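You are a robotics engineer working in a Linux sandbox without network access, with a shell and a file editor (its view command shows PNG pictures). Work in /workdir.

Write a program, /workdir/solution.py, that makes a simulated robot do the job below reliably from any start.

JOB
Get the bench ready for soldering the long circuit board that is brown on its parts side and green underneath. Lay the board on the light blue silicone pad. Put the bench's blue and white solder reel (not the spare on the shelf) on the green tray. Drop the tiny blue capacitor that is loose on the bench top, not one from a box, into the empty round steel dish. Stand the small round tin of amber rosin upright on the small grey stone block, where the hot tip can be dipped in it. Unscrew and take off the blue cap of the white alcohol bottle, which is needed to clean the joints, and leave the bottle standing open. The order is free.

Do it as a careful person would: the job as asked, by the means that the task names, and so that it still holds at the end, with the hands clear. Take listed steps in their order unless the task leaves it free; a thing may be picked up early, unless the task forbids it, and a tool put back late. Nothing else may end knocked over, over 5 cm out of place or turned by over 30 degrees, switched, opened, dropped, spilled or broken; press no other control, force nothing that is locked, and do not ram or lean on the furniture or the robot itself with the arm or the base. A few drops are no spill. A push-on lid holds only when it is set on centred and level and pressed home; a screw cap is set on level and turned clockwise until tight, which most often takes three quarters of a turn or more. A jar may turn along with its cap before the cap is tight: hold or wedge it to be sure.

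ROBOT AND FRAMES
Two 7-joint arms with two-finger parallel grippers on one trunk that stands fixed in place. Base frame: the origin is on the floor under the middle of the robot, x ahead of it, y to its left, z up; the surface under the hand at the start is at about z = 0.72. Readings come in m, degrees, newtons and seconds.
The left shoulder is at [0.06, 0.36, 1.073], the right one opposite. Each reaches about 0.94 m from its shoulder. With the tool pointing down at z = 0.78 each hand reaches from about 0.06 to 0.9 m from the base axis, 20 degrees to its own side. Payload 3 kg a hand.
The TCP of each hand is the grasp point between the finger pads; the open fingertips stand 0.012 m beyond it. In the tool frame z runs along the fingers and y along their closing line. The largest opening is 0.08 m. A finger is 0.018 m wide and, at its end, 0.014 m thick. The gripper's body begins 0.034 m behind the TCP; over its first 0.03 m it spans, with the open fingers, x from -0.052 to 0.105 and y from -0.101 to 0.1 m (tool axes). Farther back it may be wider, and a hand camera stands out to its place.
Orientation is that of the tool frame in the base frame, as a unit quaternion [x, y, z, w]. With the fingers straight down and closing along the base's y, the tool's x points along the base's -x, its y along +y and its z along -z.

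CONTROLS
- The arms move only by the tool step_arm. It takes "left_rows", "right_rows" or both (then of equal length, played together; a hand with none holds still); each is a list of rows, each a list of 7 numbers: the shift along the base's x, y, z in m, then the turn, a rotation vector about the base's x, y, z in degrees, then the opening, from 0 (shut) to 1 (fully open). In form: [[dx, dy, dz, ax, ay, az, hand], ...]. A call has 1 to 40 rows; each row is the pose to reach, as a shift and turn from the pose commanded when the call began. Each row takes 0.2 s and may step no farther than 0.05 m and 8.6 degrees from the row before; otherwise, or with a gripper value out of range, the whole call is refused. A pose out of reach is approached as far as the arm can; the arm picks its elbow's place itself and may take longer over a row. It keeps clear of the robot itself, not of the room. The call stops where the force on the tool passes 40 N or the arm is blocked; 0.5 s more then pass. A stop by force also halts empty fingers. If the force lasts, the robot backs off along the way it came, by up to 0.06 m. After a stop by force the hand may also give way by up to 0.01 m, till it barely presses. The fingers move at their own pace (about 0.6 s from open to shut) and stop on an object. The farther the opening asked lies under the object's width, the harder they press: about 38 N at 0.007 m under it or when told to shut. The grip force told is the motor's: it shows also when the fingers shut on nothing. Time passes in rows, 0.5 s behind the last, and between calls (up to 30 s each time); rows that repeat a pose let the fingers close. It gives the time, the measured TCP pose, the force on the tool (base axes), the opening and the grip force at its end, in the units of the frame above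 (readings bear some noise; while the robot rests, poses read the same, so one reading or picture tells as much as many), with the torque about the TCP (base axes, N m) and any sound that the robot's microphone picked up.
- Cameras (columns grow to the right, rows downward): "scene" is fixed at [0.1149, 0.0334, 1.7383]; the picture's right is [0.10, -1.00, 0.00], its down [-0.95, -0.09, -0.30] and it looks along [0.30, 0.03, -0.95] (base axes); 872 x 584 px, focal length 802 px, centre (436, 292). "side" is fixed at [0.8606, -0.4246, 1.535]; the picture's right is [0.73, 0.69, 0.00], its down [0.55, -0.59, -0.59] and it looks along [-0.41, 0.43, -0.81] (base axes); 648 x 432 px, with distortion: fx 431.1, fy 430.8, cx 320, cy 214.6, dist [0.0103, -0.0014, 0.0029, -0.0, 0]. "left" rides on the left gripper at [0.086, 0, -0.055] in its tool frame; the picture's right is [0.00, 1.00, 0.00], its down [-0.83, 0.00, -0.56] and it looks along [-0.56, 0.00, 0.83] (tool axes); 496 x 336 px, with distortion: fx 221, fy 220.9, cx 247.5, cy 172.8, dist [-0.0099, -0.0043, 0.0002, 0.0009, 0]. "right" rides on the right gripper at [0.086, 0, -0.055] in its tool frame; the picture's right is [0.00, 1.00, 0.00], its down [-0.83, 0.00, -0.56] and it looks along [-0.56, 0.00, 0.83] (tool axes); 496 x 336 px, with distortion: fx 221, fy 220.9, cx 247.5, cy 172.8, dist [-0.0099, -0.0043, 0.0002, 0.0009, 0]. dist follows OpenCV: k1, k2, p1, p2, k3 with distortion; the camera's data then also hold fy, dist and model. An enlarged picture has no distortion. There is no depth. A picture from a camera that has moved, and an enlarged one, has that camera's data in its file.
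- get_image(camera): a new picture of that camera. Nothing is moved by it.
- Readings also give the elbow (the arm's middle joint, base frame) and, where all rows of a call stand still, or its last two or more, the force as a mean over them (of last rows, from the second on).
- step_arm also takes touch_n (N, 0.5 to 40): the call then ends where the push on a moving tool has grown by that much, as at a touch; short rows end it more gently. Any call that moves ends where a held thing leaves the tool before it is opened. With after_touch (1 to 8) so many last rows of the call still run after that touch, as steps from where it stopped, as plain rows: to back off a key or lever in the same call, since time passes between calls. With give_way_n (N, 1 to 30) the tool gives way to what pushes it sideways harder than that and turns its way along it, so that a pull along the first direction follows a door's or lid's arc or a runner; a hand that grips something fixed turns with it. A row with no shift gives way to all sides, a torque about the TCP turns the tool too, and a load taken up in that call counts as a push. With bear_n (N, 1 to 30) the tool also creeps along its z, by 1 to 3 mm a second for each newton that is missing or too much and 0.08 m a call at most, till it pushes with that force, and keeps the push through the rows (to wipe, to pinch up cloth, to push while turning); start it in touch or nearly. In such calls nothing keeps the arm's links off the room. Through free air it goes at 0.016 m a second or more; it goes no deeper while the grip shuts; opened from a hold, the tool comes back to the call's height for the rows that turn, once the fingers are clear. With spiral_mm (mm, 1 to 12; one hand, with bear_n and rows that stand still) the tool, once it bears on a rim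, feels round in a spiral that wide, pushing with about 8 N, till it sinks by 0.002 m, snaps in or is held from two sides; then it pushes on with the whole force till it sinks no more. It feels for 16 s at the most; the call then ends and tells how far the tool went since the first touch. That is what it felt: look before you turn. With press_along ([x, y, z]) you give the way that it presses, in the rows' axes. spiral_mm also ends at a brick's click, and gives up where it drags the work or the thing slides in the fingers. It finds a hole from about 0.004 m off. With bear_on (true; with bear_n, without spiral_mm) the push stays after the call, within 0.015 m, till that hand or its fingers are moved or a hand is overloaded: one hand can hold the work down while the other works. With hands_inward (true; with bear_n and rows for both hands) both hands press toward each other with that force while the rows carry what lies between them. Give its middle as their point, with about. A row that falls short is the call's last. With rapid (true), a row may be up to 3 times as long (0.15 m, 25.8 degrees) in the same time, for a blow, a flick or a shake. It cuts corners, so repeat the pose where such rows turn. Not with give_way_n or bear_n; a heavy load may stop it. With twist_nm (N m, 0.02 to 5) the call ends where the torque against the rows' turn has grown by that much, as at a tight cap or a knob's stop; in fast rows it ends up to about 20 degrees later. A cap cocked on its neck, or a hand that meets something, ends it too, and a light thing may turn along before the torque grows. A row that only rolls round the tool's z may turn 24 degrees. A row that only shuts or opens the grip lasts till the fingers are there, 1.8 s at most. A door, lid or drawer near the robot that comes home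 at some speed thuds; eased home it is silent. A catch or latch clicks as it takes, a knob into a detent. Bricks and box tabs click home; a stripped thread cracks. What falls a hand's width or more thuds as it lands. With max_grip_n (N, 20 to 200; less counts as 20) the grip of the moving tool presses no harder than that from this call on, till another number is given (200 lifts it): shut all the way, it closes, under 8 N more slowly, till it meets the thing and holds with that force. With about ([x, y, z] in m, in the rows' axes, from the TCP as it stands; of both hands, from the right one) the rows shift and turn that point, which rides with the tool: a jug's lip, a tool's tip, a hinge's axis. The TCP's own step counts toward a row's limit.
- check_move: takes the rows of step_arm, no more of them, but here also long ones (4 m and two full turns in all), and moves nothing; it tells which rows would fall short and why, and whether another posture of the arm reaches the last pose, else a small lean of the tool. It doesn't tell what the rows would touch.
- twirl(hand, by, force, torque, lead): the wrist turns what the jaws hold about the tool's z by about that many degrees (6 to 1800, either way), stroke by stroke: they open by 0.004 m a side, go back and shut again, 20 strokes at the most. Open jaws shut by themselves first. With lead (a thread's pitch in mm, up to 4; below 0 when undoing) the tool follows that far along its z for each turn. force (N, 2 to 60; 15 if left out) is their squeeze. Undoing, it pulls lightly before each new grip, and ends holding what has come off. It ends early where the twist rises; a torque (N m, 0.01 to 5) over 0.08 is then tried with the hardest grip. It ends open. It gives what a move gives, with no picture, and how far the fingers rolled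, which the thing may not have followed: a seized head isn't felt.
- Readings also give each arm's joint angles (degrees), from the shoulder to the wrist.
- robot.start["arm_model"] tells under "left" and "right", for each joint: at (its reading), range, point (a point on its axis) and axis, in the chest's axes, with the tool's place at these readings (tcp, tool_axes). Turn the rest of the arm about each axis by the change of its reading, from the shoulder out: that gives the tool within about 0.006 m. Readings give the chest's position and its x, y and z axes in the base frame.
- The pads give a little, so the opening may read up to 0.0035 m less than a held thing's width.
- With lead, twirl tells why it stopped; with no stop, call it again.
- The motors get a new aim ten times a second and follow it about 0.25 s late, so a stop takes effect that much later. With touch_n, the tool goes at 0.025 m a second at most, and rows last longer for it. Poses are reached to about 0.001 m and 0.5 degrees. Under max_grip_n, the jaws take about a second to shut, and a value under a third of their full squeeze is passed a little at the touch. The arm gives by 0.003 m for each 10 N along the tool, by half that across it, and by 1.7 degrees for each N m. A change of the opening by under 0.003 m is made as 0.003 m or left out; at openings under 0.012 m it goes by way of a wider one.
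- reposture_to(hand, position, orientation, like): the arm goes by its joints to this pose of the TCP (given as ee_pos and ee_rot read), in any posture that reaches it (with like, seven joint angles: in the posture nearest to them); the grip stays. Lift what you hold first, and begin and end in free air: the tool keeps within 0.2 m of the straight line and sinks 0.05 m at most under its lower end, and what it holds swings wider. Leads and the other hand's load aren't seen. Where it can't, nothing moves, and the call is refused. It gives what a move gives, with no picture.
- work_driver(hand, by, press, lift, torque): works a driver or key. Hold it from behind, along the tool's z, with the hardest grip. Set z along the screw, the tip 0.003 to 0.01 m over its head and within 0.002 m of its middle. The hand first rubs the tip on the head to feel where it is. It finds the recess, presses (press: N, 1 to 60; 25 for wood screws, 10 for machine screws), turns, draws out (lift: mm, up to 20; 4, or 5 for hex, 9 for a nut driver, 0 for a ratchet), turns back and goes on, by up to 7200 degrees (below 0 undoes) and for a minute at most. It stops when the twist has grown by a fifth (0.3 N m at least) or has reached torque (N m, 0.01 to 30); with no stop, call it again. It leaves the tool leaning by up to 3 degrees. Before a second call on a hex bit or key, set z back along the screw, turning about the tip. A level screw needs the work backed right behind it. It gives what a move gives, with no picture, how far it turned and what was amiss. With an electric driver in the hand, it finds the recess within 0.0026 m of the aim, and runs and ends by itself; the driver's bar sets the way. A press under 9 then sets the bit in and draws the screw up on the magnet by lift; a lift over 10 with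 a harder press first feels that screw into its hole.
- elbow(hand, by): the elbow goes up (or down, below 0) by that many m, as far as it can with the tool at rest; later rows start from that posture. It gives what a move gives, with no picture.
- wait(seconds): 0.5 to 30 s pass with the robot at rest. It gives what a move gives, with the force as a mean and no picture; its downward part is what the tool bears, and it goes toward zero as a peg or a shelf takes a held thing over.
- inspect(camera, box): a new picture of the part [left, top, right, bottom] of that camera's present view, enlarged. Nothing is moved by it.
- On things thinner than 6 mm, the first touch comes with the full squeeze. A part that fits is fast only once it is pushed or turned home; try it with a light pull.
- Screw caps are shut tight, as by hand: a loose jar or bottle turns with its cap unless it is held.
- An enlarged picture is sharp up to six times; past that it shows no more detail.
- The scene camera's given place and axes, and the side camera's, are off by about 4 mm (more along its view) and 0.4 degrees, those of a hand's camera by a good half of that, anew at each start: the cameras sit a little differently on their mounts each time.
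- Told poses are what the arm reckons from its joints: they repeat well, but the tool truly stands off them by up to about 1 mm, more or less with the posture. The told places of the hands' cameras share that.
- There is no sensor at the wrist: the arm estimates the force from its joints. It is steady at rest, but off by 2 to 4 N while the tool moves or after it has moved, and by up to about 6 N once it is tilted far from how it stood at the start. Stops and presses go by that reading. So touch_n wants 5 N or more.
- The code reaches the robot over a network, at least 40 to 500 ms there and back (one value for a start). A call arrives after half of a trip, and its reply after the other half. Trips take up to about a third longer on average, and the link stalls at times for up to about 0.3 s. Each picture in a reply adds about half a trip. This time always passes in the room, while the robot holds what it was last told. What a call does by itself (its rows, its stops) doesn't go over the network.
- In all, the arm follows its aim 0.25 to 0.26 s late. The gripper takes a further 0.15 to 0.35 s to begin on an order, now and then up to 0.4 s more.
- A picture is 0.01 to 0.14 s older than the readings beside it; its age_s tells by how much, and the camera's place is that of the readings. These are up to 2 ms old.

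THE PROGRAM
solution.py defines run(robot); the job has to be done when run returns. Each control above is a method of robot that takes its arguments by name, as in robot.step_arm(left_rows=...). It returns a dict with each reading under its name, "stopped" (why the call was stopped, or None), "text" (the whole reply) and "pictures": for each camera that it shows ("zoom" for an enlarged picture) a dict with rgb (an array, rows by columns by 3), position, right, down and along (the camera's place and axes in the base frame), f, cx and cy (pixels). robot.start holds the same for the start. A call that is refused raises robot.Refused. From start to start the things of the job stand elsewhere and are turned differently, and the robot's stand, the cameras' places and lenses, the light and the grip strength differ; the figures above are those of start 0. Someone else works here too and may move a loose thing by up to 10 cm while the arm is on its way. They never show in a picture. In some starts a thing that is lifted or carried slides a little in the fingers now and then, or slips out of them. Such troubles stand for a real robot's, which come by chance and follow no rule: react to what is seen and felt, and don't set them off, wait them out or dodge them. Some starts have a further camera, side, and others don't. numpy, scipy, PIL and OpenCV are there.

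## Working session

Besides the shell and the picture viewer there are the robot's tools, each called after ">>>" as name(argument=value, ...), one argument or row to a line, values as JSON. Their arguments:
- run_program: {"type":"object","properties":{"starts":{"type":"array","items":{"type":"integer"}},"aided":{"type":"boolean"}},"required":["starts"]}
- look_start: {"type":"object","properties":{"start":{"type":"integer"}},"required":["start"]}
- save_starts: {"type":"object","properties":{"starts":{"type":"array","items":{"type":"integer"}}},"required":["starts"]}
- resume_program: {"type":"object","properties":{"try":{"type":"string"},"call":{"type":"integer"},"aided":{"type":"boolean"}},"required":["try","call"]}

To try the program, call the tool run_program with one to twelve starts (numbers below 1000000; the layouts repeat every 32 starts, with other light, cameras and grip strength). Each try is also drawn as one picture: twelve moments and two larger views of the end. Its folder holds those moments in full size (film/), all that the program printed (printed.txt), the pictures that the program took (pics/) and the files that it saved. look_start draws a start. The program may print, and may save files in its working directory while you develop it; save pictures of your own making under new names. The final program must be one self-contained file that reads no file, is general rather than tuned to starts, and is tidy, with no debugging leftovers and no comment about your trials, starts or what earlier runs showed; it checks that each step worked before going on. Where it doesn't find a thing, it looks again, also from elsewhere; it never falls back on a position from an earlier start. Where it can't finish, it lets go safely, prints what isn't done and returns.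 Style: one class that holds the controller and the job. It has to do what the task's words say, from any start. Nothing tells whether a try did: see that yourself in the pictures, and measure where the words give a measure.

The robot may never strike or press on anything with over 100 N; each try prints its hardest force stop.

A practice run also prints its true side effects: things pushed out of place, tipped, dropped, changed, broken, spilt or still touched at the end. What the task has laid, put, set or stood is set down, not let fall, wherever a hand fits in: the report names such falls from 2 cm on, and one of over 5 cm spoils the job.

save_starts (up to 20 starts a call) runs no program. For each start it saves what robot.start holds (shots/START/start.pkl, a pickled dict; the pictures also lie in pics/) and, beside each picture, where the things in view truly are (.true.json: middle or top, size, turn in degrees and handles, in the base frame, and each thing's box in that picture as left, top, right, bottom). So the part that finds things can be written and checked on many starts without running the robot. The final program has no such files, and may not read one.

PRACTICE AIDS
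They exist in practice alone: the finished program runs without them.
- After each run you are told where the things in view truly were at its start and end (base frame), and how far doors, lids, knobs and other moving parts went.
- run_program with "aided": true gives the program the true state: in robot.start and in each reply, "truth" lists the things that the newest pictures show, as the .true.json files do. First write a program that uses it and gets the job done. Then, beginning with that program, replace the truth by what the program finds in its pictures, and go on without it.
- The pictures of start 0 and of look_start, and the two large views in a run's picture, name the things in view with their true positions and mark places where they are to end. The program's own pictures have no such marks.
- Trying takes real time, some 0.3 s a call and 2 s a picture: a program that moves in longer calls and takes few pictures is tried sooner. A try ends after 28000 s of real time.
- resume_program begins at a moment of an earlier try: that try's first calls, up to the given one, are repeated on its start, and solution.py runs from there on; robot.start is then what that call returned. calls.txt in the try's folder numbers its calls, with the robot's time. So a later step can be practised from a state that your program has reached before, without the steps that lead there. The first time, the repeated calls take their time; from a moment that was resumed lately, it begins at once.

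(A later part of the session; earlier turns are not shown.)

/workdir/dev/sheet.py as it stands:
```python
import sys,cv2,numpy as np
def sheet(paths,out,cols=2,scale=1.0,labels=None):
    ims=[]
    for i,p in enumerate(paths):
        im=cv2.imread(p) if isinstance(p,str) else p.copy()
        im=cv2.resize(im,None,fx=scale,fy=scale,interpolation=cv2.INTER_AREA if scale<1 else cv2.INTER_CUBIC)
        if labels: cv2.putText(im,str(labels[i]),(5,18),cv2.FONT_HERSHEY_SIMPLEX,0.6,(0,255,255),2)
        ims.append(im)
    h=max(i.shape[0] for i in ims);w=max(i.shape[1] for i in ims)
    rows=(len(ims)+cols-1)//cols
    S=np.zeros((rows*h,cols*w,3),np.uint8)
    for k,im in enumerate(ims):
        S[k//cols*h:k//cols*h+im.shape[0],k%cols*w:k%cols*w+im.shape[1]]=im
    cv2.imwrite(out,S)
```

View /workdir/view/s0.png

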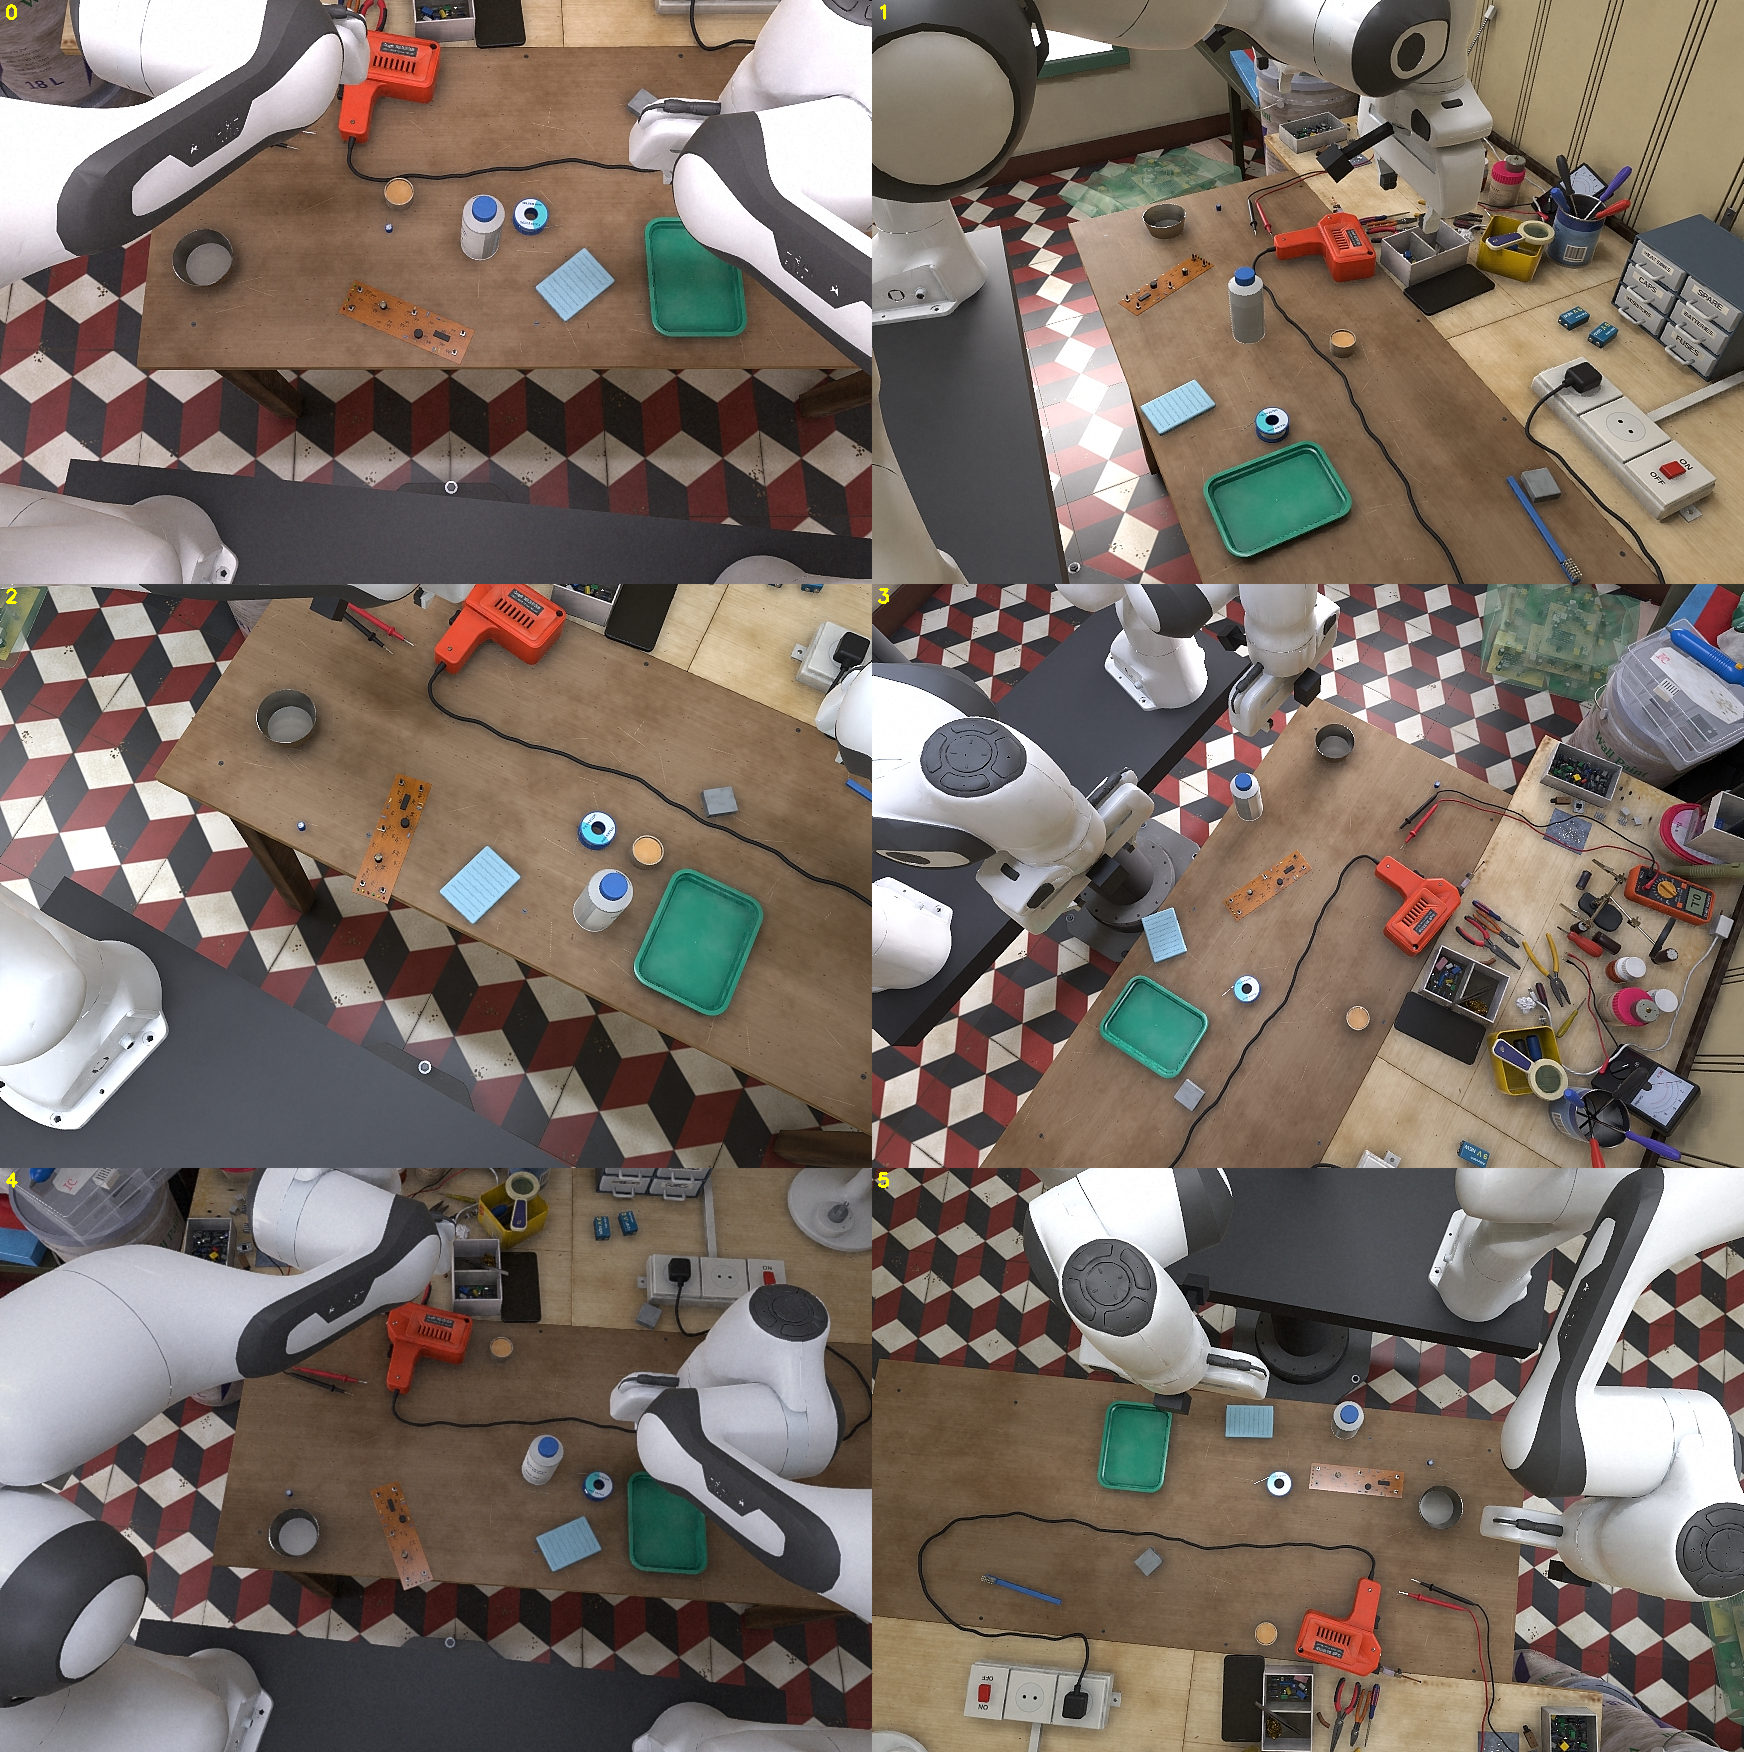

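View /workdir/view/s1.png

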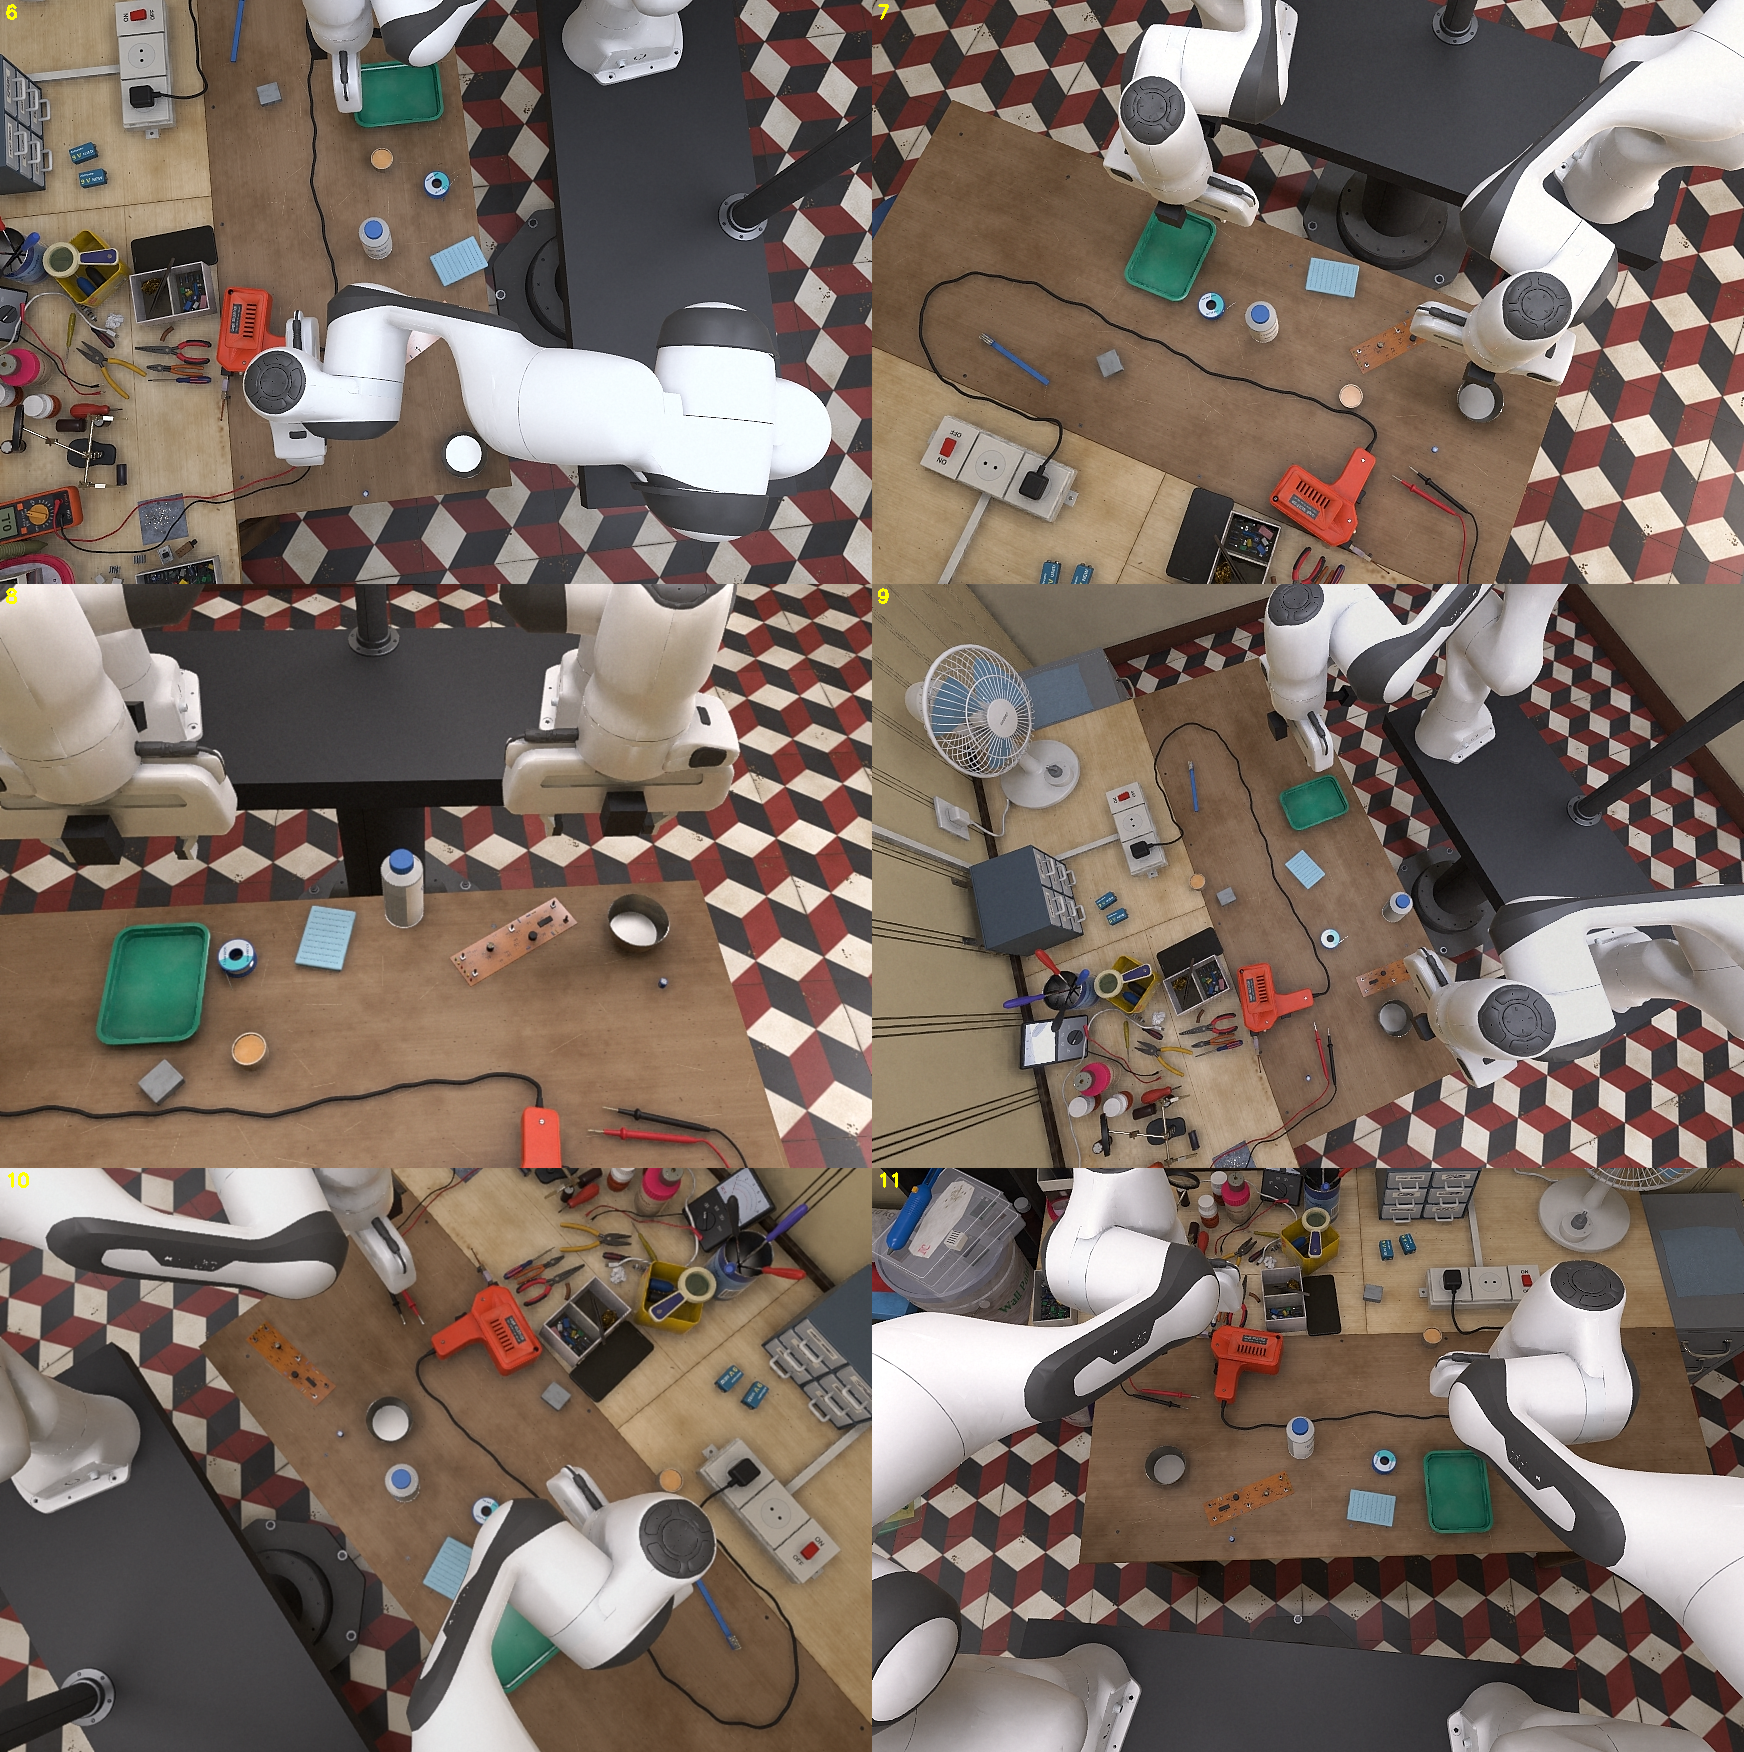

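```bash
cd /workdir; cat > dev/tr.py <<'E'
import json,glob,pickle,numpy as np
def truth(s):
    T={}
    for f in sorted(glob.glob(f'shots/{s}/pics/*.true.json')):
        for t in json.load(open(f))['things']:
            if 'centre' in t: T.setdefault(t['name'],t)
    return T
E
python3 -c "
import sys;sys.path.insert(0,'dev')
from tr import *
N=['green control board','blue silicone heat pad','solder reel','green tray','new blue capacitor','steel dish','rosin tin','grey abrasive block','alcohol bottle','soldering gun']
print([n[:12] for n in N])
al=set()
for s in range(40):
    T=truth(s); al|=set(T)
    print(s,' | '.join(('%.2f %+.2f %4d'%(*T[n]['centre'][:2],T[n]['yaw']) if n in T else '      --       ') for n in N))
print(al)
for n in al:
    print(n,set((tuple(truth(s)[n].get('size',[])),tuple(truth(s)[n].get('foot_top_z',[]))) for s in range(40) if n in truth(s)))
"
```

```text
['green contro', 'blue silicon', 'solder reel', 'green tray', 'new blue cap', 'steel dish', 'rosin tin', 'grey abrasiv', 'alcohol bott', 'soldering gu']
0 0.38 +0.10   72 | 0.45 -0.12   45 | 0.54 -0.06  -92 | 0.48 -0.28    6 | 0.51 +0.14  145 | 0.43 +0.38   -1 | 0.56 +0.13  -54 | 0.73 -0.20  145 | 0.50 +0.01  179 | 0.71 +0.21   84
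1 0.41 +0.23   26 | 0.35 -0.05  103 | 0.45 -0.14 -178 |       --        | 0.56 +0.41 -123 | 0.45 +0.39  171 | 0.62 -0.03    0 | 0.75 -0.36  169 | 0.50 +0.06  161 | 0.69 +0.23   81
2 0.42 +0.16 -170 | 0.41 +0.03 -106 | 0.54 -0.07  170 | 0.48 -0.24    2 | 0.37 +0.27   19 | 0.49 +0.36  -52 | 0.56 -0.14  178 | 0.67 -0.19   38 | 0.45 -0.11   -1 |       --       
3 0.50 +0.12 -107 | 0.40 -0.07 -122 | 0.58 -0.06 -120 | 0.50 -0.20    6 | 0.64 +0.49 -113 | 0.42 +0.44  118 | 0.78 +0.02   -3 | 0.62 -0.25   93 | 0.37 +0.23  151 | 0.73 +0.29   85
4 0.34 +0.11 -154 | 0.35 -0.16 -150 | 0.46 -0.20   74 | 0.41 -0.32    2 | 0.39 +0.30   -3 | 0.32 +0.28  -85 | 0.69 -0.03   95 | 0.79 -0.29 -111 | 0.47 -0.10 -122 | 0.67 +0.15   80
5 0.47 +0.20  -85 | 0.40 -0.02 -170 | 0.51 +0.05  -72 | 0.48 -0.22    5 | 0.41 +0.33  160 | 0.49 +0.36  114 | 0.77 +0.09 -124 | 0.69 -0.15 -126 | 0.37 +0.16 -100 | 0.72 +0.27   83
6 0.44 +0.18 -146 | 0.35 +0.05  113 | 0.37 -0.10 -149 | 0.45 -0.28    3 | 0.54 +0.44  -82 | 0.37 +0.39  -95 | 0.48 -0.15  -65 | 0.69 -0.29  -77 | 0.50 +0.01 -174 | 0.70 +0.20   82
7 0.46 +0.10  -42 | 0.39 -0.05 -170 | 0.51 -0.22  129 | 0.45 -0.34   -2 | 0.62 +0.22  -44 | 0.51 +0.27   43 | 0.58 +0.06   66 | 0.68 -0.36  -45 | 0.52 -0.13  146 | 0.75 +0.11   77
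8 0.43 +0.20  -59 | 0.42 -0.06 -101 | 0.46 -0.17    7 | 0.48 -0.27    2 | 0.50 +0.38   25 | 0.42 +0.36 -133 | 0.58 -0.14  -67 | 0.61 -0.24   47 | 0.38 +0.05 -160 |       --       
9 0.49 +0.15  175 | 0.57 -0.18 -164 | 0.58 +0.01  172 | 0.47 -0.34   -3 | 0.77 +0.27  -98 | 0.54 +0.24  -14 | 0.83 -0.26  -41 | 0.78 -0.20   91 | 0.42 +0.02  -75 |       --       
10 0.40 +0.29  103 | 0.43 -0.16  117 | 0.54 -0.12  -59 | 0.46 -0.31    5 | 0.40 +0.14   80 | 0.49 +0.10 -172 | 0.82 -0.25  154 | 0.75 -0.02 -164 | 0.44 -0.00 -168 | 0.70 +0.18   83
11 0.42 +0.12  -62 | 0.43 -0.12  176 | 0.53 -0.14  -15 | 0.47 -0.28    7 |       --        | 0.47 +0.29 -153 | 0.81 -0.23 -155 | 0.91 -0.10   -7 | 0.54 +0.03  -17 | 0.70 +0.21   85
12 0.42 +0.07  -95 | 0.47 -0.19   14 | 0.50 +0.01  103 |       --        | 0.35 +0.15   31 | 0.41 +0.28 -177 | 0.61 -0.18   -9 | 0.69 -0.25 -141 | 0.32 +0.10  129 | 0.68 +0.10   73
13 0.51 +0.07  -48 | 0.39 -0.15  134 | 0.52 -0.18   29 | 0.43 -0.33   -6 | 0.40 +0.07  177 | 0.44 +0.33 -151 | 0.81 -0.20  128 | 0.70 -0.11  -34 | 0.54 -0.10    3 |       --       
14 0.35 +0.33   96 | 0.46 -0.06  -72 | 0.48 +0.05   66 | 0.47 -0.30    4 | 0.45 +0.36  -58 | 0.51 +0.20 -178 | 0.66 -0.16    7 | 0.76 -0.23  -74 | 0.38 +0.03 -169 | 0.71 +0.18   83
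15 0.52 +0.18  -51 | 0.50 -0.08   11 | 0.62 -0.09   28 | 0.56 -0.29    3 | 0.59 +0.41 -148 | 0.46 +0.37  160 | 0.91 -0.12  -95 | 0.69 -0.35 -100 | 0.64 -0.18 -178 |       --       
16 0.49 +0.05   58 | 0.34 +0.08  -96 | 0.49 -0.12  149 | 0.41 -0.31   -1 | 0.54 +0.20 -103 | 0.39 +0.28  -58 | 0.64 -0.14  -99 | 0.52 -0.42 -168 | 0.35 -0.04  -74 | 0.70 +0.15   78
17 0.34 +0.20   88 | 0.40 -0.05  -96 | 0.42 -0.15   62 | 0.48 -0.28    6 |       --        | 0.53 +0.18 -173 | 0.83 -0.08    7 | 0.92 -0.19   52 | 0.56 -0.03  167 | 0.71 +0.21   85
18 0.38 +0.09  -87 | 0.42 -0.14   23 | 0.54 -0.11  -64 | 0.47 -0.27    2 | 0.52 +0.16 -108 | 0.36 +0.26   17 | 0.74 -0.25 -133 | 0.77 -0.17  162 | 0.54 -0.01  135 | 0.73 +0.20   81
19 0.50 +0.24 -180 | 0.44 -0.01  -64 | 0.47 -0.14  145 | 0.51 -0.26    6 | 0.36 +0.22 -137 | 0.51 +0.37  147 | 0.57 -0.10 -161 | 0.71 -0.28   97 | 0.40 +0.10  -25 | 0.74 +0.23   84
20 0.54 +0.14   24 | 0.56 -0.12 -125 | 0.68 -0.13  -90 | 0.64 -0.28    7 | 0.61 +0.24  -11 | 0.69 +0.28  106 | 0.83 +0.03  -45 | 0.77 -0.34   -3 | 0.57 +0.03  -14 | 0.87 +0.21   85
21 0.38 +0.17   81 | 0.42 -0.04  159 | 0.52 -0.16  101 | 0.43 -0.33   -1 | 0.46 +0.28 -135 | 0.57 +0.34  -95 | 0.66 -0.35   54 | 0.56 -0.34 -134 | 0.36 -0.22   48 | 0.72 +0.13   78
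22 0.40 +0.11 -137 | 0.41 -0.22  -80 | 0.48 -0.12  -87 | 0.45 -0.34    1 | 0.44 +0.01  144 | 0.50 +0.30  -15 | 0.69 -0.17  -18 | 0.77 -0.27    0 | 0.52 -0.01 -154 |       --       
23 0.43 +0.11   14 | 0.40 -0.07   23 | 0.56 -0.21  -90 | 0.48 -0.34    0 | 0.58 +0.20   11 | 0.49 +0.32 -154 | 0.69 -0.20  -38 | 0.54 -0.13 -129 | 0.51 +0.01  -66 |       --       
24 0.46 +0.32  168 | 0.48 -0.06  154 | 0.45 -0.16   19 | 0.47 -0.29   -2 | 0.57 +0.43  -66 | 0.41 +0.20  -36 | 0.58 +0.11  143 | 0.90 -0.19   75 | 0.58 -0.04 -157 |       --       
25 0.39 -0.03  123 | 0.38 -0.21 -122 | 0.51 -0.24   22 | 0.42 -0.35   -5 | 0.54 +0.03  145 | 0.44 +0.30 -114 | 0.82 -0.32 -143 | 0.69 -0.26    6 | 0.47 +0.12   59 | 0.74 +0.09   73
26 0.44 +0.06   15 | 0.38 -0.06    0 | 0.46 -0.20 -174 |       --        | 0.61 +0.26   58 | 0.53 +0.29 -118 | 0.66 -0.16   28 | 0.76 -0.34  -40 | 0.51 -0.05 -141 | 0.73 +0.12   74
27 0.49 +0.10 -101 | 0.42 -0.15  -98 | 0.52 -0.21  -50 | 0.45 -0.33   -6 | 0.43 +0.21   87 | 0.47 +0.31   38 | 0.60 -0.24  -73 | 0.70 -0.41  -57 | 0.48 -0.06  127 |       --       
28 0.44 +0.08   62 | 0.52 -0.21 -102 | 0.52 -0.06  -76 | 0.47 -0.33    2 | 0.59 +0.05   33 | 0.39 +0.33  126 | 0.69 -0.04 -139 | 0.74 -0.12   96 | 0.37 -0.11  -84 | 0.74 +0.14   80
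29 0.58 +0.22   91 | 0.42 +0.15  117 | 0.43 -0.10 -165 | 0.45 -0.31   -6 | 0.53 -0.01  110 | 0.49 +0.33 -167 | 0.60 -0.01   70 | 0.76 -0.33  129 | 0.54 -0.16  142 |       --       
30 0.48 +0.16   63 | 0.40 -0.10   86 | 0.50 -0.13  115 | 0.42 -0.26    1 | 0.33 +0.34  150 | 0.45 +0.39  -89 | 0.63 -0.02  -53 | 0.70 -0.21  170 | 0.51 -0.03 -166 |       --       
31 0.40 +0.10 -175 | 0.51 -0.02 -172 | 0.49 -0.13   95 | 0.40 -0.27   -2 | 0.43 +0.03  156 | 0.33 +0.22   22 | 0.72 -0.15   82 | 0.80 -0.22   99 | 0.46 +0.18 -112 | 0.69 +0.19   77
32 0.38 +0.10   72 | 0.45 -0.12   45 | 0.54 -0.06  -92 | 0.48 -0.28    6 | 0.51 +0.14  145 | 0.43 +0.38   -1 | 0.56 +0.13  -54 | 0.73 -0.20  145 | 0.50 +0.01  179 |       --       
33 0.41 +0.23   26 | 0.35 -0.05  103 | 0.45 -0.14 -178 | 0.43 -0.25    2 | 0.56 +0.41 -123 | 0.45 +0.39  171 | 0.62 -0.03    0 | 0.75 -0.36  169 | 0.50 +0.06  161 | 0.69 +0.23   81
34 0.42 +0.16 -170 | 0.41 +0.03 -106 | 0.54 -0.07  170 | 0.48 -0.24    2 | 0.37 +0.27   19 | 0.49 +0.36  -52 | 0.56 -0.14  178 | 0.67 -0.19   38 | 0.45 -0.11   -1 |       --       
35 0.50 +0.12 -107 | 0.40 -0.07 -122 | 0.58 -0.06 -120 | 0.50 -0.20    6 | 0.64 +0.50 -113 | 0.42 +0.44  118 | 0.78 +0.02   -3 | 0.62 -0.25   93 | 0.37 +0.23  151 | 0.73 +0.29   85
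36 0.34 +0.11 -154 | 0.35 -0.16 -150 | 0.46 -0.20   74 | 0.41 -0.32    2 | 0.39 +0.30   -3 | 0.32 +0.28  -85 | 0.69 -0.03   95 | 0.79 -0.29 -111 | 0.47 -0.10 -122 | 0.67 +0.15   80
37 0.47 +0.20  -85 | 0.40 -0.02 -170 | 0.51 +0.05  -72 | 0.48 -0.22    5 | 0.41 +0.33  160 | 0.49 +0.36  114 | 0.77 +0.09 -124 | 0.69 -0.15 -126 | 0.37 +0.16 -100 | 0.72 +0.27   83
38 0.44 +0.18 -146 | 0.35 +0.05  113 | 0.37 -0.10 -149 | 0.45 -0.28    3 | 0.54 +0.44  -82 | 0.37 +0.39  -95 | 0.48 -0.15  -65 | 0.69 -0.29  -77 | 0.50 +0.01 -174 |       --       
39 0.46 +0.10  -42 | 0.39 -0.05 -170 | 0.51 -0.22  129 | 0.45 -0.34   -2 | 0.62 +0.22  -44 | 0.51 +0.27   43 | 0.58 +0.06   66 | 0.68 -0.36  -45 | 0.52 -0.13  146 | 0.75 +0.11   77
{'soldering gun cord', 'cleaning brush', 'alcohol bottle cap', 'soldering gun', 'blue screwdriver', 'gun trigger', 'steel dish', 'red test probe', 'alcohol bottle', 'blue silicone heat pad', 'new blue capacitor', 'bulged capacitor', 'green tray', 'grey abrasive block', 'rosin tin', 'eraser', 'solder reel', 'black test probe', 'green control board', 'soldering gun plug'}
soldering gun cord {((), ())}
cleaning brush {((0.15, 0.012, 0.015), (0.72, 0.735))}
alcohol bottle cap {((0.031, 0.03, 0.014), (0.831, 0.845))}
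soldering gun {((0.231, 0.159, 0.053), (0.72, 0.773))}
blue screwdriver {((0.109, 0.012, 0.014), (0.717, 0.736))}
gun trigger {((), ())}
steel dish {((0.08, 0.078, 0.033), (0.72, 0.753))}
red test probe {((0.123, 0.008, 0.01), (0.72, 0.73))}
alcohol bottle {((0.052, 0.052, 0.122), (0.72, 0.842))}
blue silicone heat pad {((0.062, 0.09, 0.008), (0.72, 0.728))}
new blue capacitor {((0.01, 0.01, 0.012), (0.72, 0.731))}
bulged capacitor {((0.01, 0.01, 0.012), (0.722, 0.734))}
green tray {((0.166, 0.124, 0.015), (0.72, 0.735))}
grey abrasive block {((0.036, 0.04, 0.014), (0.72, 0.734))}
rosin tin {((0.04, 0.04, 0.024), (0.72, 0.744))}
eraser {((0.024, 0.013, 0.006), (0.728, 0.74))}
solder reel {((0.07, 0.045, 0.02), (0.72, 0.74))}
black test probe {((0.123, 0.008, 0.01), (0.72, 0.73))}
green control board {((0.176, 0.05, 0.016), (0.72, 0.736))}
soldering gun plug {((0.036, 0.04, 0.043), (0.735, 0.778))}
```

```bash
cd /workdir; cat > solution.py <<'E'
import numpy as np, time, os, sys
from scipy.spatial.transform import Rotation as Rot
def run(robot):
    print(os.getcwd(), os.path.exists('/workdir/dev'), [a for a in dir(robot) if not a.startswith('_')])
    s=robot.start
    T={t['name']:t for t in s['truth'] if 'centre' in t} if isinstance(s['truth'],list) else s['truth']
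    print(type(s['truth']), list(T))
    def proj(p,X):
        d=np.array(X)-p['position']; z=d@p['along']
        return p['cx']+p['f']*(d@p['right'])/z, p['cy']+p['f']*(d@p['down'])/z, p['f']/z
    p=s['pictures']['scene']
    for X,r in ((s['left_ee_pos'],0.13),(s['right_ee_pos'],0.13),(T['alcohol bottle']['centre'],0.08),(T['green control board']['centre'],0.1)):
        X=np.array(X); 
        if X[2]>0.9: X[2]+=0.05
        u,v,k=proj(p,X)
        t=time.time()
        box=[max(0,u-r*k),max(0,v-r*k),min(872,u+r*k),min(584,v+r*k)]
        z=robot.inspect(camera='scene',box=[int(b) for b in box])
        print(time.time()-t,z['text'],{k:(v.shape if k=='rgb' else v) for k,v in z['pictures']['zoom'].items()}, list(z))
    t=time.time()
    r=robot.step_arm(left_rows=[[0,0,-0.02*i,0,0,0,1] for i in range(1,6)])
    print(time.time()-t,r['text'],list(r),list(r['pictures']))
    t=time.time()
    r=robot.check_move(left_rows=[[0.5,0,-0.2,0,0,0,1]])
    print(time.time()-t,r['text'],list(r))
    r=robot.check_move(left_rows=[[0.1,0,-0.1,0,0,0,1]])
    print(time.time()-t,r['text'],list(r))
    t=time.time()
    r=robot.get_image(camera='left')
    print(time.time()-t,r['text'],list(r))
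    t=time.time()
    r=robot.inspect(camera='left',box=[0,0,496,336])
    print(time.time()-t,r['text'],{k:(v.shape if k=='rgb' else v) for k,v in r['pictures']['zoom'].items()})
    r=robot.inspect(camera='left',box=[200,50,300,150])
    print(time.time()-t,r['text'],{k:(v.shape if k=='rgb' else v) for k,v in r['pictures']['zoom'].items()})
    r=robot.inspect(camera='left',box=[100,50,400,150])
    print(time.time()-t,r['text'],{k:(v.shape if k=='rgb' else v) for k,v in r['pictures']['zoom'].items()})
    # turn both hands side on to the camera
    rows=[[0,0,0,0,0,7.5*i,1] for i in range(1,13)]
    r=robot.step_arm(left_rows=rows,right_rows=rows)
    print(r['text'])
    for h in ('left','right'):
        X=np.array(r[h+'_ee_pos']); X[2]+=0.06
        u,v,k=proj(p,X); rr=0.14
        box=[max(0,u-rr*k),max(0,v-rr*k),min(872,u+rr*k),min(584,v+rr*k)]
        z=robot.inspect(camera='scene',box=[int(b) for b in box])
    t=time.time()
    r=robot.wait(seconds=1)
    print(time.time()-t,r['text'])
E
```

```text
(no output)
```

>>> run_program(
  starts=[8],
  aided=true,
)

```text
start 8: the program ran to its end; ended at 14 s after 15 calls; force stops 0; side effects: none; picture: runs/003_start8/film.png
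truly, at the start (base frame, m): green control board middle [0.431, 0.196, 0.728], turned -59.0 degrees; blue silicone heat pad middle [0.422, -0.055, 0.724], turned -101.0 degrees; solder reel middle [0.464, -0.165, 0.73], turned 7.0 degrees; green tray top [0.485, -0.266, 0.722], turned 2.0 degrees; new blue capacitor middle [0.501, 0.379, 0.726], turned 25.0 degrees; steel dish middle [0.421, 0.357, 0.736], turned -133.0 degrees; rosin tin middle [0.582, -0.135, 0.732], turned -67.0 degrees; grey abrasive block middle [0.615, -0.237, 0.727], turned 47.0 degrees; alcohol bottle middle [0.383, 0.049, 0.781], turned -160.0 degrees; alcohol bottle cap middle [0.383, 0.049, 0.838], turned -160.0 degrees; bulged capacitor middle [0.444, 0.162, 0.728], turned -59.0 degrees; green tray middle [0.485, -0.266, 0.727], turned 2.0 degrees; black test probe middle [0.672, 0.336, 0.725], turned -104.0 degrees; red test probe middle [0.69, 0.317, 0.725], turned -97.0 degrees; gun trigger middle [0.738, 0.219, 0.746], slid to -0.0 (shut 0.0, open 0.005); soldering gun cord middle [0.715, -0.296, 0.725]
truly, at the end (base frame, m): green control board middle [0.431, 0.196, 0.728], turned -59.0 degrees; blue silicone heat pad middle [0.422, -0.055, 0.724], turned -101.0 degrees; solder reel middle [0.464, -0.165, 0.73], turned 7.0 degrees; green tray top [0.485, -0.266, 0.722], turned 2.0 degrees; new blue capacitor middle [0.501, 0.379, 0.726], turned 25.0 degrees; steel dish middle [0.421, 0.357, 0.736], turned -133.0 degrees; rosin tin middle [0.582, -0.135, 0.732], turned -67.0 degrees; grey abrasive block middle [0.615, -0.237, 0.727], turned 47.0 degrees; alcohol bottle middle [0.383, 0.049, 0.781], turned -160.0 degrees; bulged capacitor middle [0.444, 0.162, 0.728], turned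 -59.0 degrees; alcohol bottle cap middle [0.383, 0.049, 0.838], turned -160.0 degrees; black test probe middle [0.672, 0.336, 0.725], turned -104.0 degrees; red test probe middle [0.69, 0.317, 0.725], turned -97.0 degrees; gun trigger middle [0.738, 0.219, 0.746], slid to -0.0 (shut 0.0, open 0.005); green tray middle [0.485, -0.266, 0.727], turned 2.0 degrees; soldering gun middle [0.75, 0.208, 0.746], turned 80.0 degrees
truly, parts that move: gun trigger slides from 0 (shut) to 5 (open) mm: -0 at the start, -0 to -0 on the way, -0 at the end
[8.271e-01, 7.000e-04, 5.621e-01]), 'along': array([ 5.621e-01, -1.000e-04, -8.271e-01]), 'f': 208.9, 'cx': 248.4, 'cy': 170.3, 'age_s': 0.033, 'rgb': (331, 496, 3)}
1.6533353328704834 3.29 times; it has an f, cx and cy of its own {'position': array([0.3843, 0.2492, 0.9743]), 'right': array([-5.e-04,  1.e+00, -4.e-04]), 'down': array([8.271e-01, 6.000e-04, 5.621e-01]), 'along': array([ 5.621e-01, -1.000e-04, -8.271e-01]), 'f': 726.0, 'cx': 239.9, 'cy': 405.5, 'age_s': 0.033, 'rgb': (331, 496, 3)}
2.4055943489074707 1.64 times; it has an f, cx and cy of its own {'position': array([0.3843, 0.2492, 0.9743]), 'right': array([-5.e-04,  1.e+00, -4.e-04]), 'down': array([8.271e-01, 7.000e-04, 5.621e-01]), 'along': array([ 5.621e-01, -1.000e-04, -8.271e-01]), 'f': 361.4, 'cx': 244.2, 'cy': 285.6, 'age_s': 0.032, 'rgb': (331, 496, 3)}
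clock: 10.7
left_ee_pos: [0.4702, 0.25, 0.9198]
left_ee_rot: [0.709, -0.705, 0.0, 0.001]
left_contact_force: [0.0, 0.5, 0.2]
left_moment: [-0.02, -0.06, -0.13]
left_gripper_width: 0.0801
left_finger_force: 0.0
left_joint angles: [0.7, -5.9, 14.6, 151.0, 2.9, 34.8, 103.2]
left_elbow: [0.106, 0.3392, 1.3961]
right_ee_pos: [0.5227, -0.182, 1.0648]
right_ee_rot: [-0.707, 0.707, 0.0, -0.001]
right_contact_force: [0.0, 0.9, -1.8]
right_moment: [-0.21, 0.1, 0.15]
right_gripper_width: 0.0801
right_finger_force: 0.0
right_joint angles: [20.3, -8.3, 0.8, 129.0, 0.1, 59.4, -69.0]
right_elbow: [0.094, -0.3461, 1.398]
left joints allow a turn about the tool's z of: [310.0, -10.0]
right joints allow a turn about the tool's z of: [190.0, -140.0]
chest position: [-0.0002, 0.0002, 1.073]
chest axes: [[1.0, 0.0, 0.0], [0.0, 1.0, 0.0], [0.0, 0.0, 1.0]]
1.4787280559539795 clock: 13.8
left_ee_pos: [0.4702, 0.2501, 0.9197]
left_ee_rot: [0.708, -0.706, 0.0, 0.001]
left_contact_force: [0.0, 0.7, 0.1]
left_mean force: [0.02, 0.73, 0.15]
left_moment: [-0.03, -0.06, -0.14]
left_gripper_width: 0.0801
left_finger_force: 0.0
left_joint angles: [0.7, -5.9, 14.6, 151.0, 2.9, 34.8, 102.9]
left_elbow: [0.107, 0.3388, 1.396]
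right_ee_pos: [0.5227, -0.1819, 1.0649]
right_ee_rot: [-0.705, 0.709, 0.0, -0.001]
right_contact_force: [-0.1, 0.9, -1.8]
right_mean force: [-0.11, 0.84, -1.78]
right_moment: [-0.21, 0.11, 0.14]
right_gripper_width: 0.0801
right_finger_force: 0.0
right_joint angles: [20.2, -8.3, 0.8, 129.0, 0.1, 59.4, -68.7]
right_elbow: [0.094, -0.3461, 1.398]
chest position: [-0.0002, 0.0002, 1.073]
chest axes: [[1.0, 0.0, 0.0], [0.0, 1.0, 0.0], [0.0, 0.0, 1.0]]
```

```bash
cd /workdir; ls runs/003_start8 runs/003_start8/*/; head -c 5000 runs/003_start8/printed.txt | cut -c1-900; cat runs/003_start8/calls.txt | cut -c1-150; python3 -c "
import sys,glob;sys.path.insert(0,'dev')
from sheet import *
f=sorted(glob.glob('runs/003_start8/pics/*zoom*.png'));print(f)
sheet([f[i] for i in (0,1,2,3,7,8)],'view/a.png',2,0.9)
"
```

```text
runs/003_start8:
calls.txt
film
film.png
pics
printed.txt
solution.py

runs/003_start8/film/:
00_0s.png
01_0s.png
02_5s.png
03_5s.png
04_5s.png
05_5s.png
06_11s.png
07_11s.png
08_11s.png
09_11s.png
10_14s.png
11_14s.png

runs/003_start8/pics/:
000_left.json
000_left.png
000_right.json
000_right.png
000_scene.json
000_scene.png
000_side.json
000_side.png
001_zoom.json
001_zoom.png
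002_zoom.json
002_zoom.png
003_zoom.json
003_zoom.png
004_zoom.json
004_zoom.png
008_left.json
008_left.png
010_zoom.json
010_zoom.png
011_zoom.json
011_zoom.png
012_zoom.json
012_zoom.png
015_zoom.json
015_zoom.png
016_zoom.json
016_zoom.png
/workdir/runs/003_start8 True ['Refused', 'start']
<class 'list'> ['green control board', 'blue silicone heat pad', 'solder reel', 'new blue capacitor', 'steel dish', 'rosin tin', 'grey abrasive block', 'alcohol bottle', 'alcohol bottle cap', 'bulged capacitor', 'green tray', 'black test probe', 'red test probe', 'gun trigger', 'soldering gun cord']
1.1457874774932861 2.06 times; it has an f, cx and cy of its own {'position': array([0.9247, 0.069 , 1.5924]), 'right': array([0.0285, 0.9996, 0.    ]), 'down': array([ 0.8205, -0.0234, -0.5712]), 'along': array([-0.571 ,  0.0163, -0.8208]), 'f': 1553.3, 'cx': 57.6, 'cy': 468.8, 'age_s': 0.048, 'rgb': (584, 872, 3)} ['stopped', 'text', '2.06 times; it has an f, cx and cy of its own', 'truth', 'pictures']
1.2625470161437988 1.84 times; it has an f, cx and cy of its own {'position': array([0.9247, 0.069 , 1.5924]), 'right': array([0.0285, 0.9996, 0.    ]), 'down': array([ 0.8205, -0.0234, -0.5712]), 'along': array([-0.571 ,  0.0163, -0.8208]), 'f': 1387.3, 'cx': 800.7, 'cy': 407.7, 'age_s': 0.035, 'rgb': (584, 872, 3)} ['stopped', 'text', '1.84 times; it has an f, cx and cy of its own', 'truth', 'pictures']
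1.661473035812378 4.71 times; it has an f, cx and cy of its own {'position': array([0.9247, 0.069 , 1.5924]), 'right': array([0.0285, 0.9996, 0.    ]), 'down': array([ 0.8205, -0.0234, -0.5712]), 'along': array([-0.571 ,  0.0163, -0.8208]), 'f': 3557.7, 'cx': 567.9, 'cy': 221.4, 'age_s': 0.034, 'rgb': (584, 872, 3)} ['stopped', 'text', '4.71 times; it has an f, cx and cy of its own', 'truth', 'pictures']
1.6355268955230713 3.84 times; it has an f, cx and cy of its own {'position': array([0.9247, 0.069 , 1.5924]), 'right': array([0.0285, 0.9996, 0.    ]), 'down': array([ 0.8205, -0.0234, -0.5712]), 'along': array([-0.571 ,  0.0163, -0.8208]), 'f': 2902.3, 'cx': 109.4, 'cy': 42.3, 'age_s': 0.054, 'rgb': (584, 872, 3)} ['stopped', 'text', '3.84 times; it has an f, cx and cy of its own', 'truth', 'pictures']
2.284477710723877 clock: 4.2
left_ee_pos: [0.4704, 0.2501, 0.9196]
left_ee_rot: [0.0, 1.0, 0.0, -0.001]
left_contact_force: [-0.2, 0.4, 0.5]
left_moment: [-0.11, 0.02, 0.03]
left_gripper_width: 0.0801
left_finger_force: 0.1
left_joint angles: [6.4, -5.7, 8.8, 151.0, 1.6, 34.7, 13.9]
left_elbow: [0.1081, 0.3419, 1.3962]
right_ee_pos: [0.5227, -0.1821, 1.0648]
right_ee_rot: [0.0, 1.0, 0.0, 0.0]
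right_contact_force: [-0.2, 0.0, -0.5]
right_moment: [0.02, 0.02, 0.06]
right_gripper_width: 0.0801
right_finger_force: 0.0
right_joint angles: [14.9, -8.4, 5.9, 129.2, 1.0, 59.2, 20.3]
right_elbow: [0.092, -0.343, 1.398]
left joints allow a turn about the tool's z of: [220.0, -100.0]
chest position: [-0.0003, 0.0002, 1.073]
chest axes: [[1.0, 0.0, 0.0001], [0.0, 1.0, 0.0], [-0.0001, 0.0, 1.0]] ['stopped', 'text', 'clock', 'left_ee_pos', 'left_ee_rot', 'left_contact_force', 'left_moment', 'left_gripper_width', 'left_finger_force', 'left_joint angles', 'left_elbow', 'right_ee_pos', 'right_ee_rot', 'right_contact_force', 'right_moment', 'right_gripper_width', 'right_finger_force', 'right_joint angles', 'right_elbow', "left joints allow a turn about the tool's z of", 'chest position', 'chest axes', 'truth', 'pictures'] []
0.553605318069458 left hand would fall short: row 1 (row 1: the arm is stretched; short by 0.126 m and 0.0 degrees; no clear posture reaches the last pose from here) ['stopped', 'text', 'left hand would fall short', 'truth', 'pictures']
0.8713283538818359 every row is in reach ['stopped', 'text', 'every row is in reach', 'truth', 'pictures']
0.6958696842193604 taken ['stopped', 'text', 'taken', 'truth', 'pictures']
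0.930912971496582 0.95 times; it has an f, cx and cy of its own {'position': array([0.3843, 0.2492, 0.9743]), 'right': array([-5.e-04,  1.e+00, -4.e-04]), 'down': array([8.271e-01, 7.000e-04, 5.621e-01]), 'along': array([ 5.621e-01, -1.000e-04, -8.271e-01]), 'f': 208.9, 'cx': 248.4, 'cy': 170.3, 'age_s': 0.033, 'rgb': (331, 496, 3)}
1.6533353328704834 3.29 times; it has an f, cx and cy of its own {'position': array([0.3843, 0.2492, 0.9743]), 'right': array([-5.e-04,  1.e+00, -4.e-04]), 'down': array([8.271e-01, 6.000e-04, 5.621e-01]), 'along': array([ 5.621e-01, -1.000e-04, -8.271e-01]), 'f': 726.0, 'cx': 239.9, 'cy': 405.5, 'age_s': 0.033, 'rgb': (331, 496, 3)}
2.4055943489074707 1.64 times; it has an f, cx and cy of its own {'position': array([0.3843, 0.2492, 0.9743]), 'right': array([-5.e-04,  1.e+00, -4.e-04]), 'down': array([8.271e-01, 7.000e-04, 5.621e-01]), 'along': array([ 5.621e-01, -1.000e-04, -8.271e-01]), 'f': 361.4, 'cx': 244.2, 'cy': 285.6, 'age_s': 0.032, 'rgb': (331, 496, 3)}
clock: 10.7
left_ee_pos: [0.4702, 0.25, 0.9198]
left_ee_rot: [0.709, -0.705, 0.0, 0.001]
left_contact_force: [0.0, 0.5, 0.2]
left_moment: [-0.02, -0.06, -0.13]
left_gripper_width: 0.0801
left_finger_force: 0.0
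left_joint angles: [0.7, -5.9, 14.6, 151.0, 2.9, 34.8, 103.2]
left_elbow: [0.106, 0.3392, 1.3961]
right_ee_pos: [0.5227, -0.182, 1.0648]
right_ee_rot: [
1 0.2 s inspect
2 0.9 s inspect
3 1.5 s inspect
4 2.1 s inspect
5 4.2 s step_arm
6 4.6 s check_move
7 5.0 s check_move
8 5.4 s get_image
9 6.0 s inspect
10 6.5 s inspect
11 7.2 s inspect
12 10.7 s step_arm
13 11.0 s inspect
14 11.7 s inspect
15 13.8 s wait
['runs/003_start8/pics/001_zoom.png', 'runs/003_start8/pics/002_zoom.png', 'runs/003_start8/pics/003_zoom.png', 'runs/003_start8/pics/004_zoom.png', 'runs/003_start8/pics/010_zoom.png', 'runs/003_start8/pics/011_zoom.png', 'runs/003_start8/pics/012_zoom.png', 'runs/003_start8/pics/015_zoom.png', 'runs/003_start8/pics/016_zoom.png']
```

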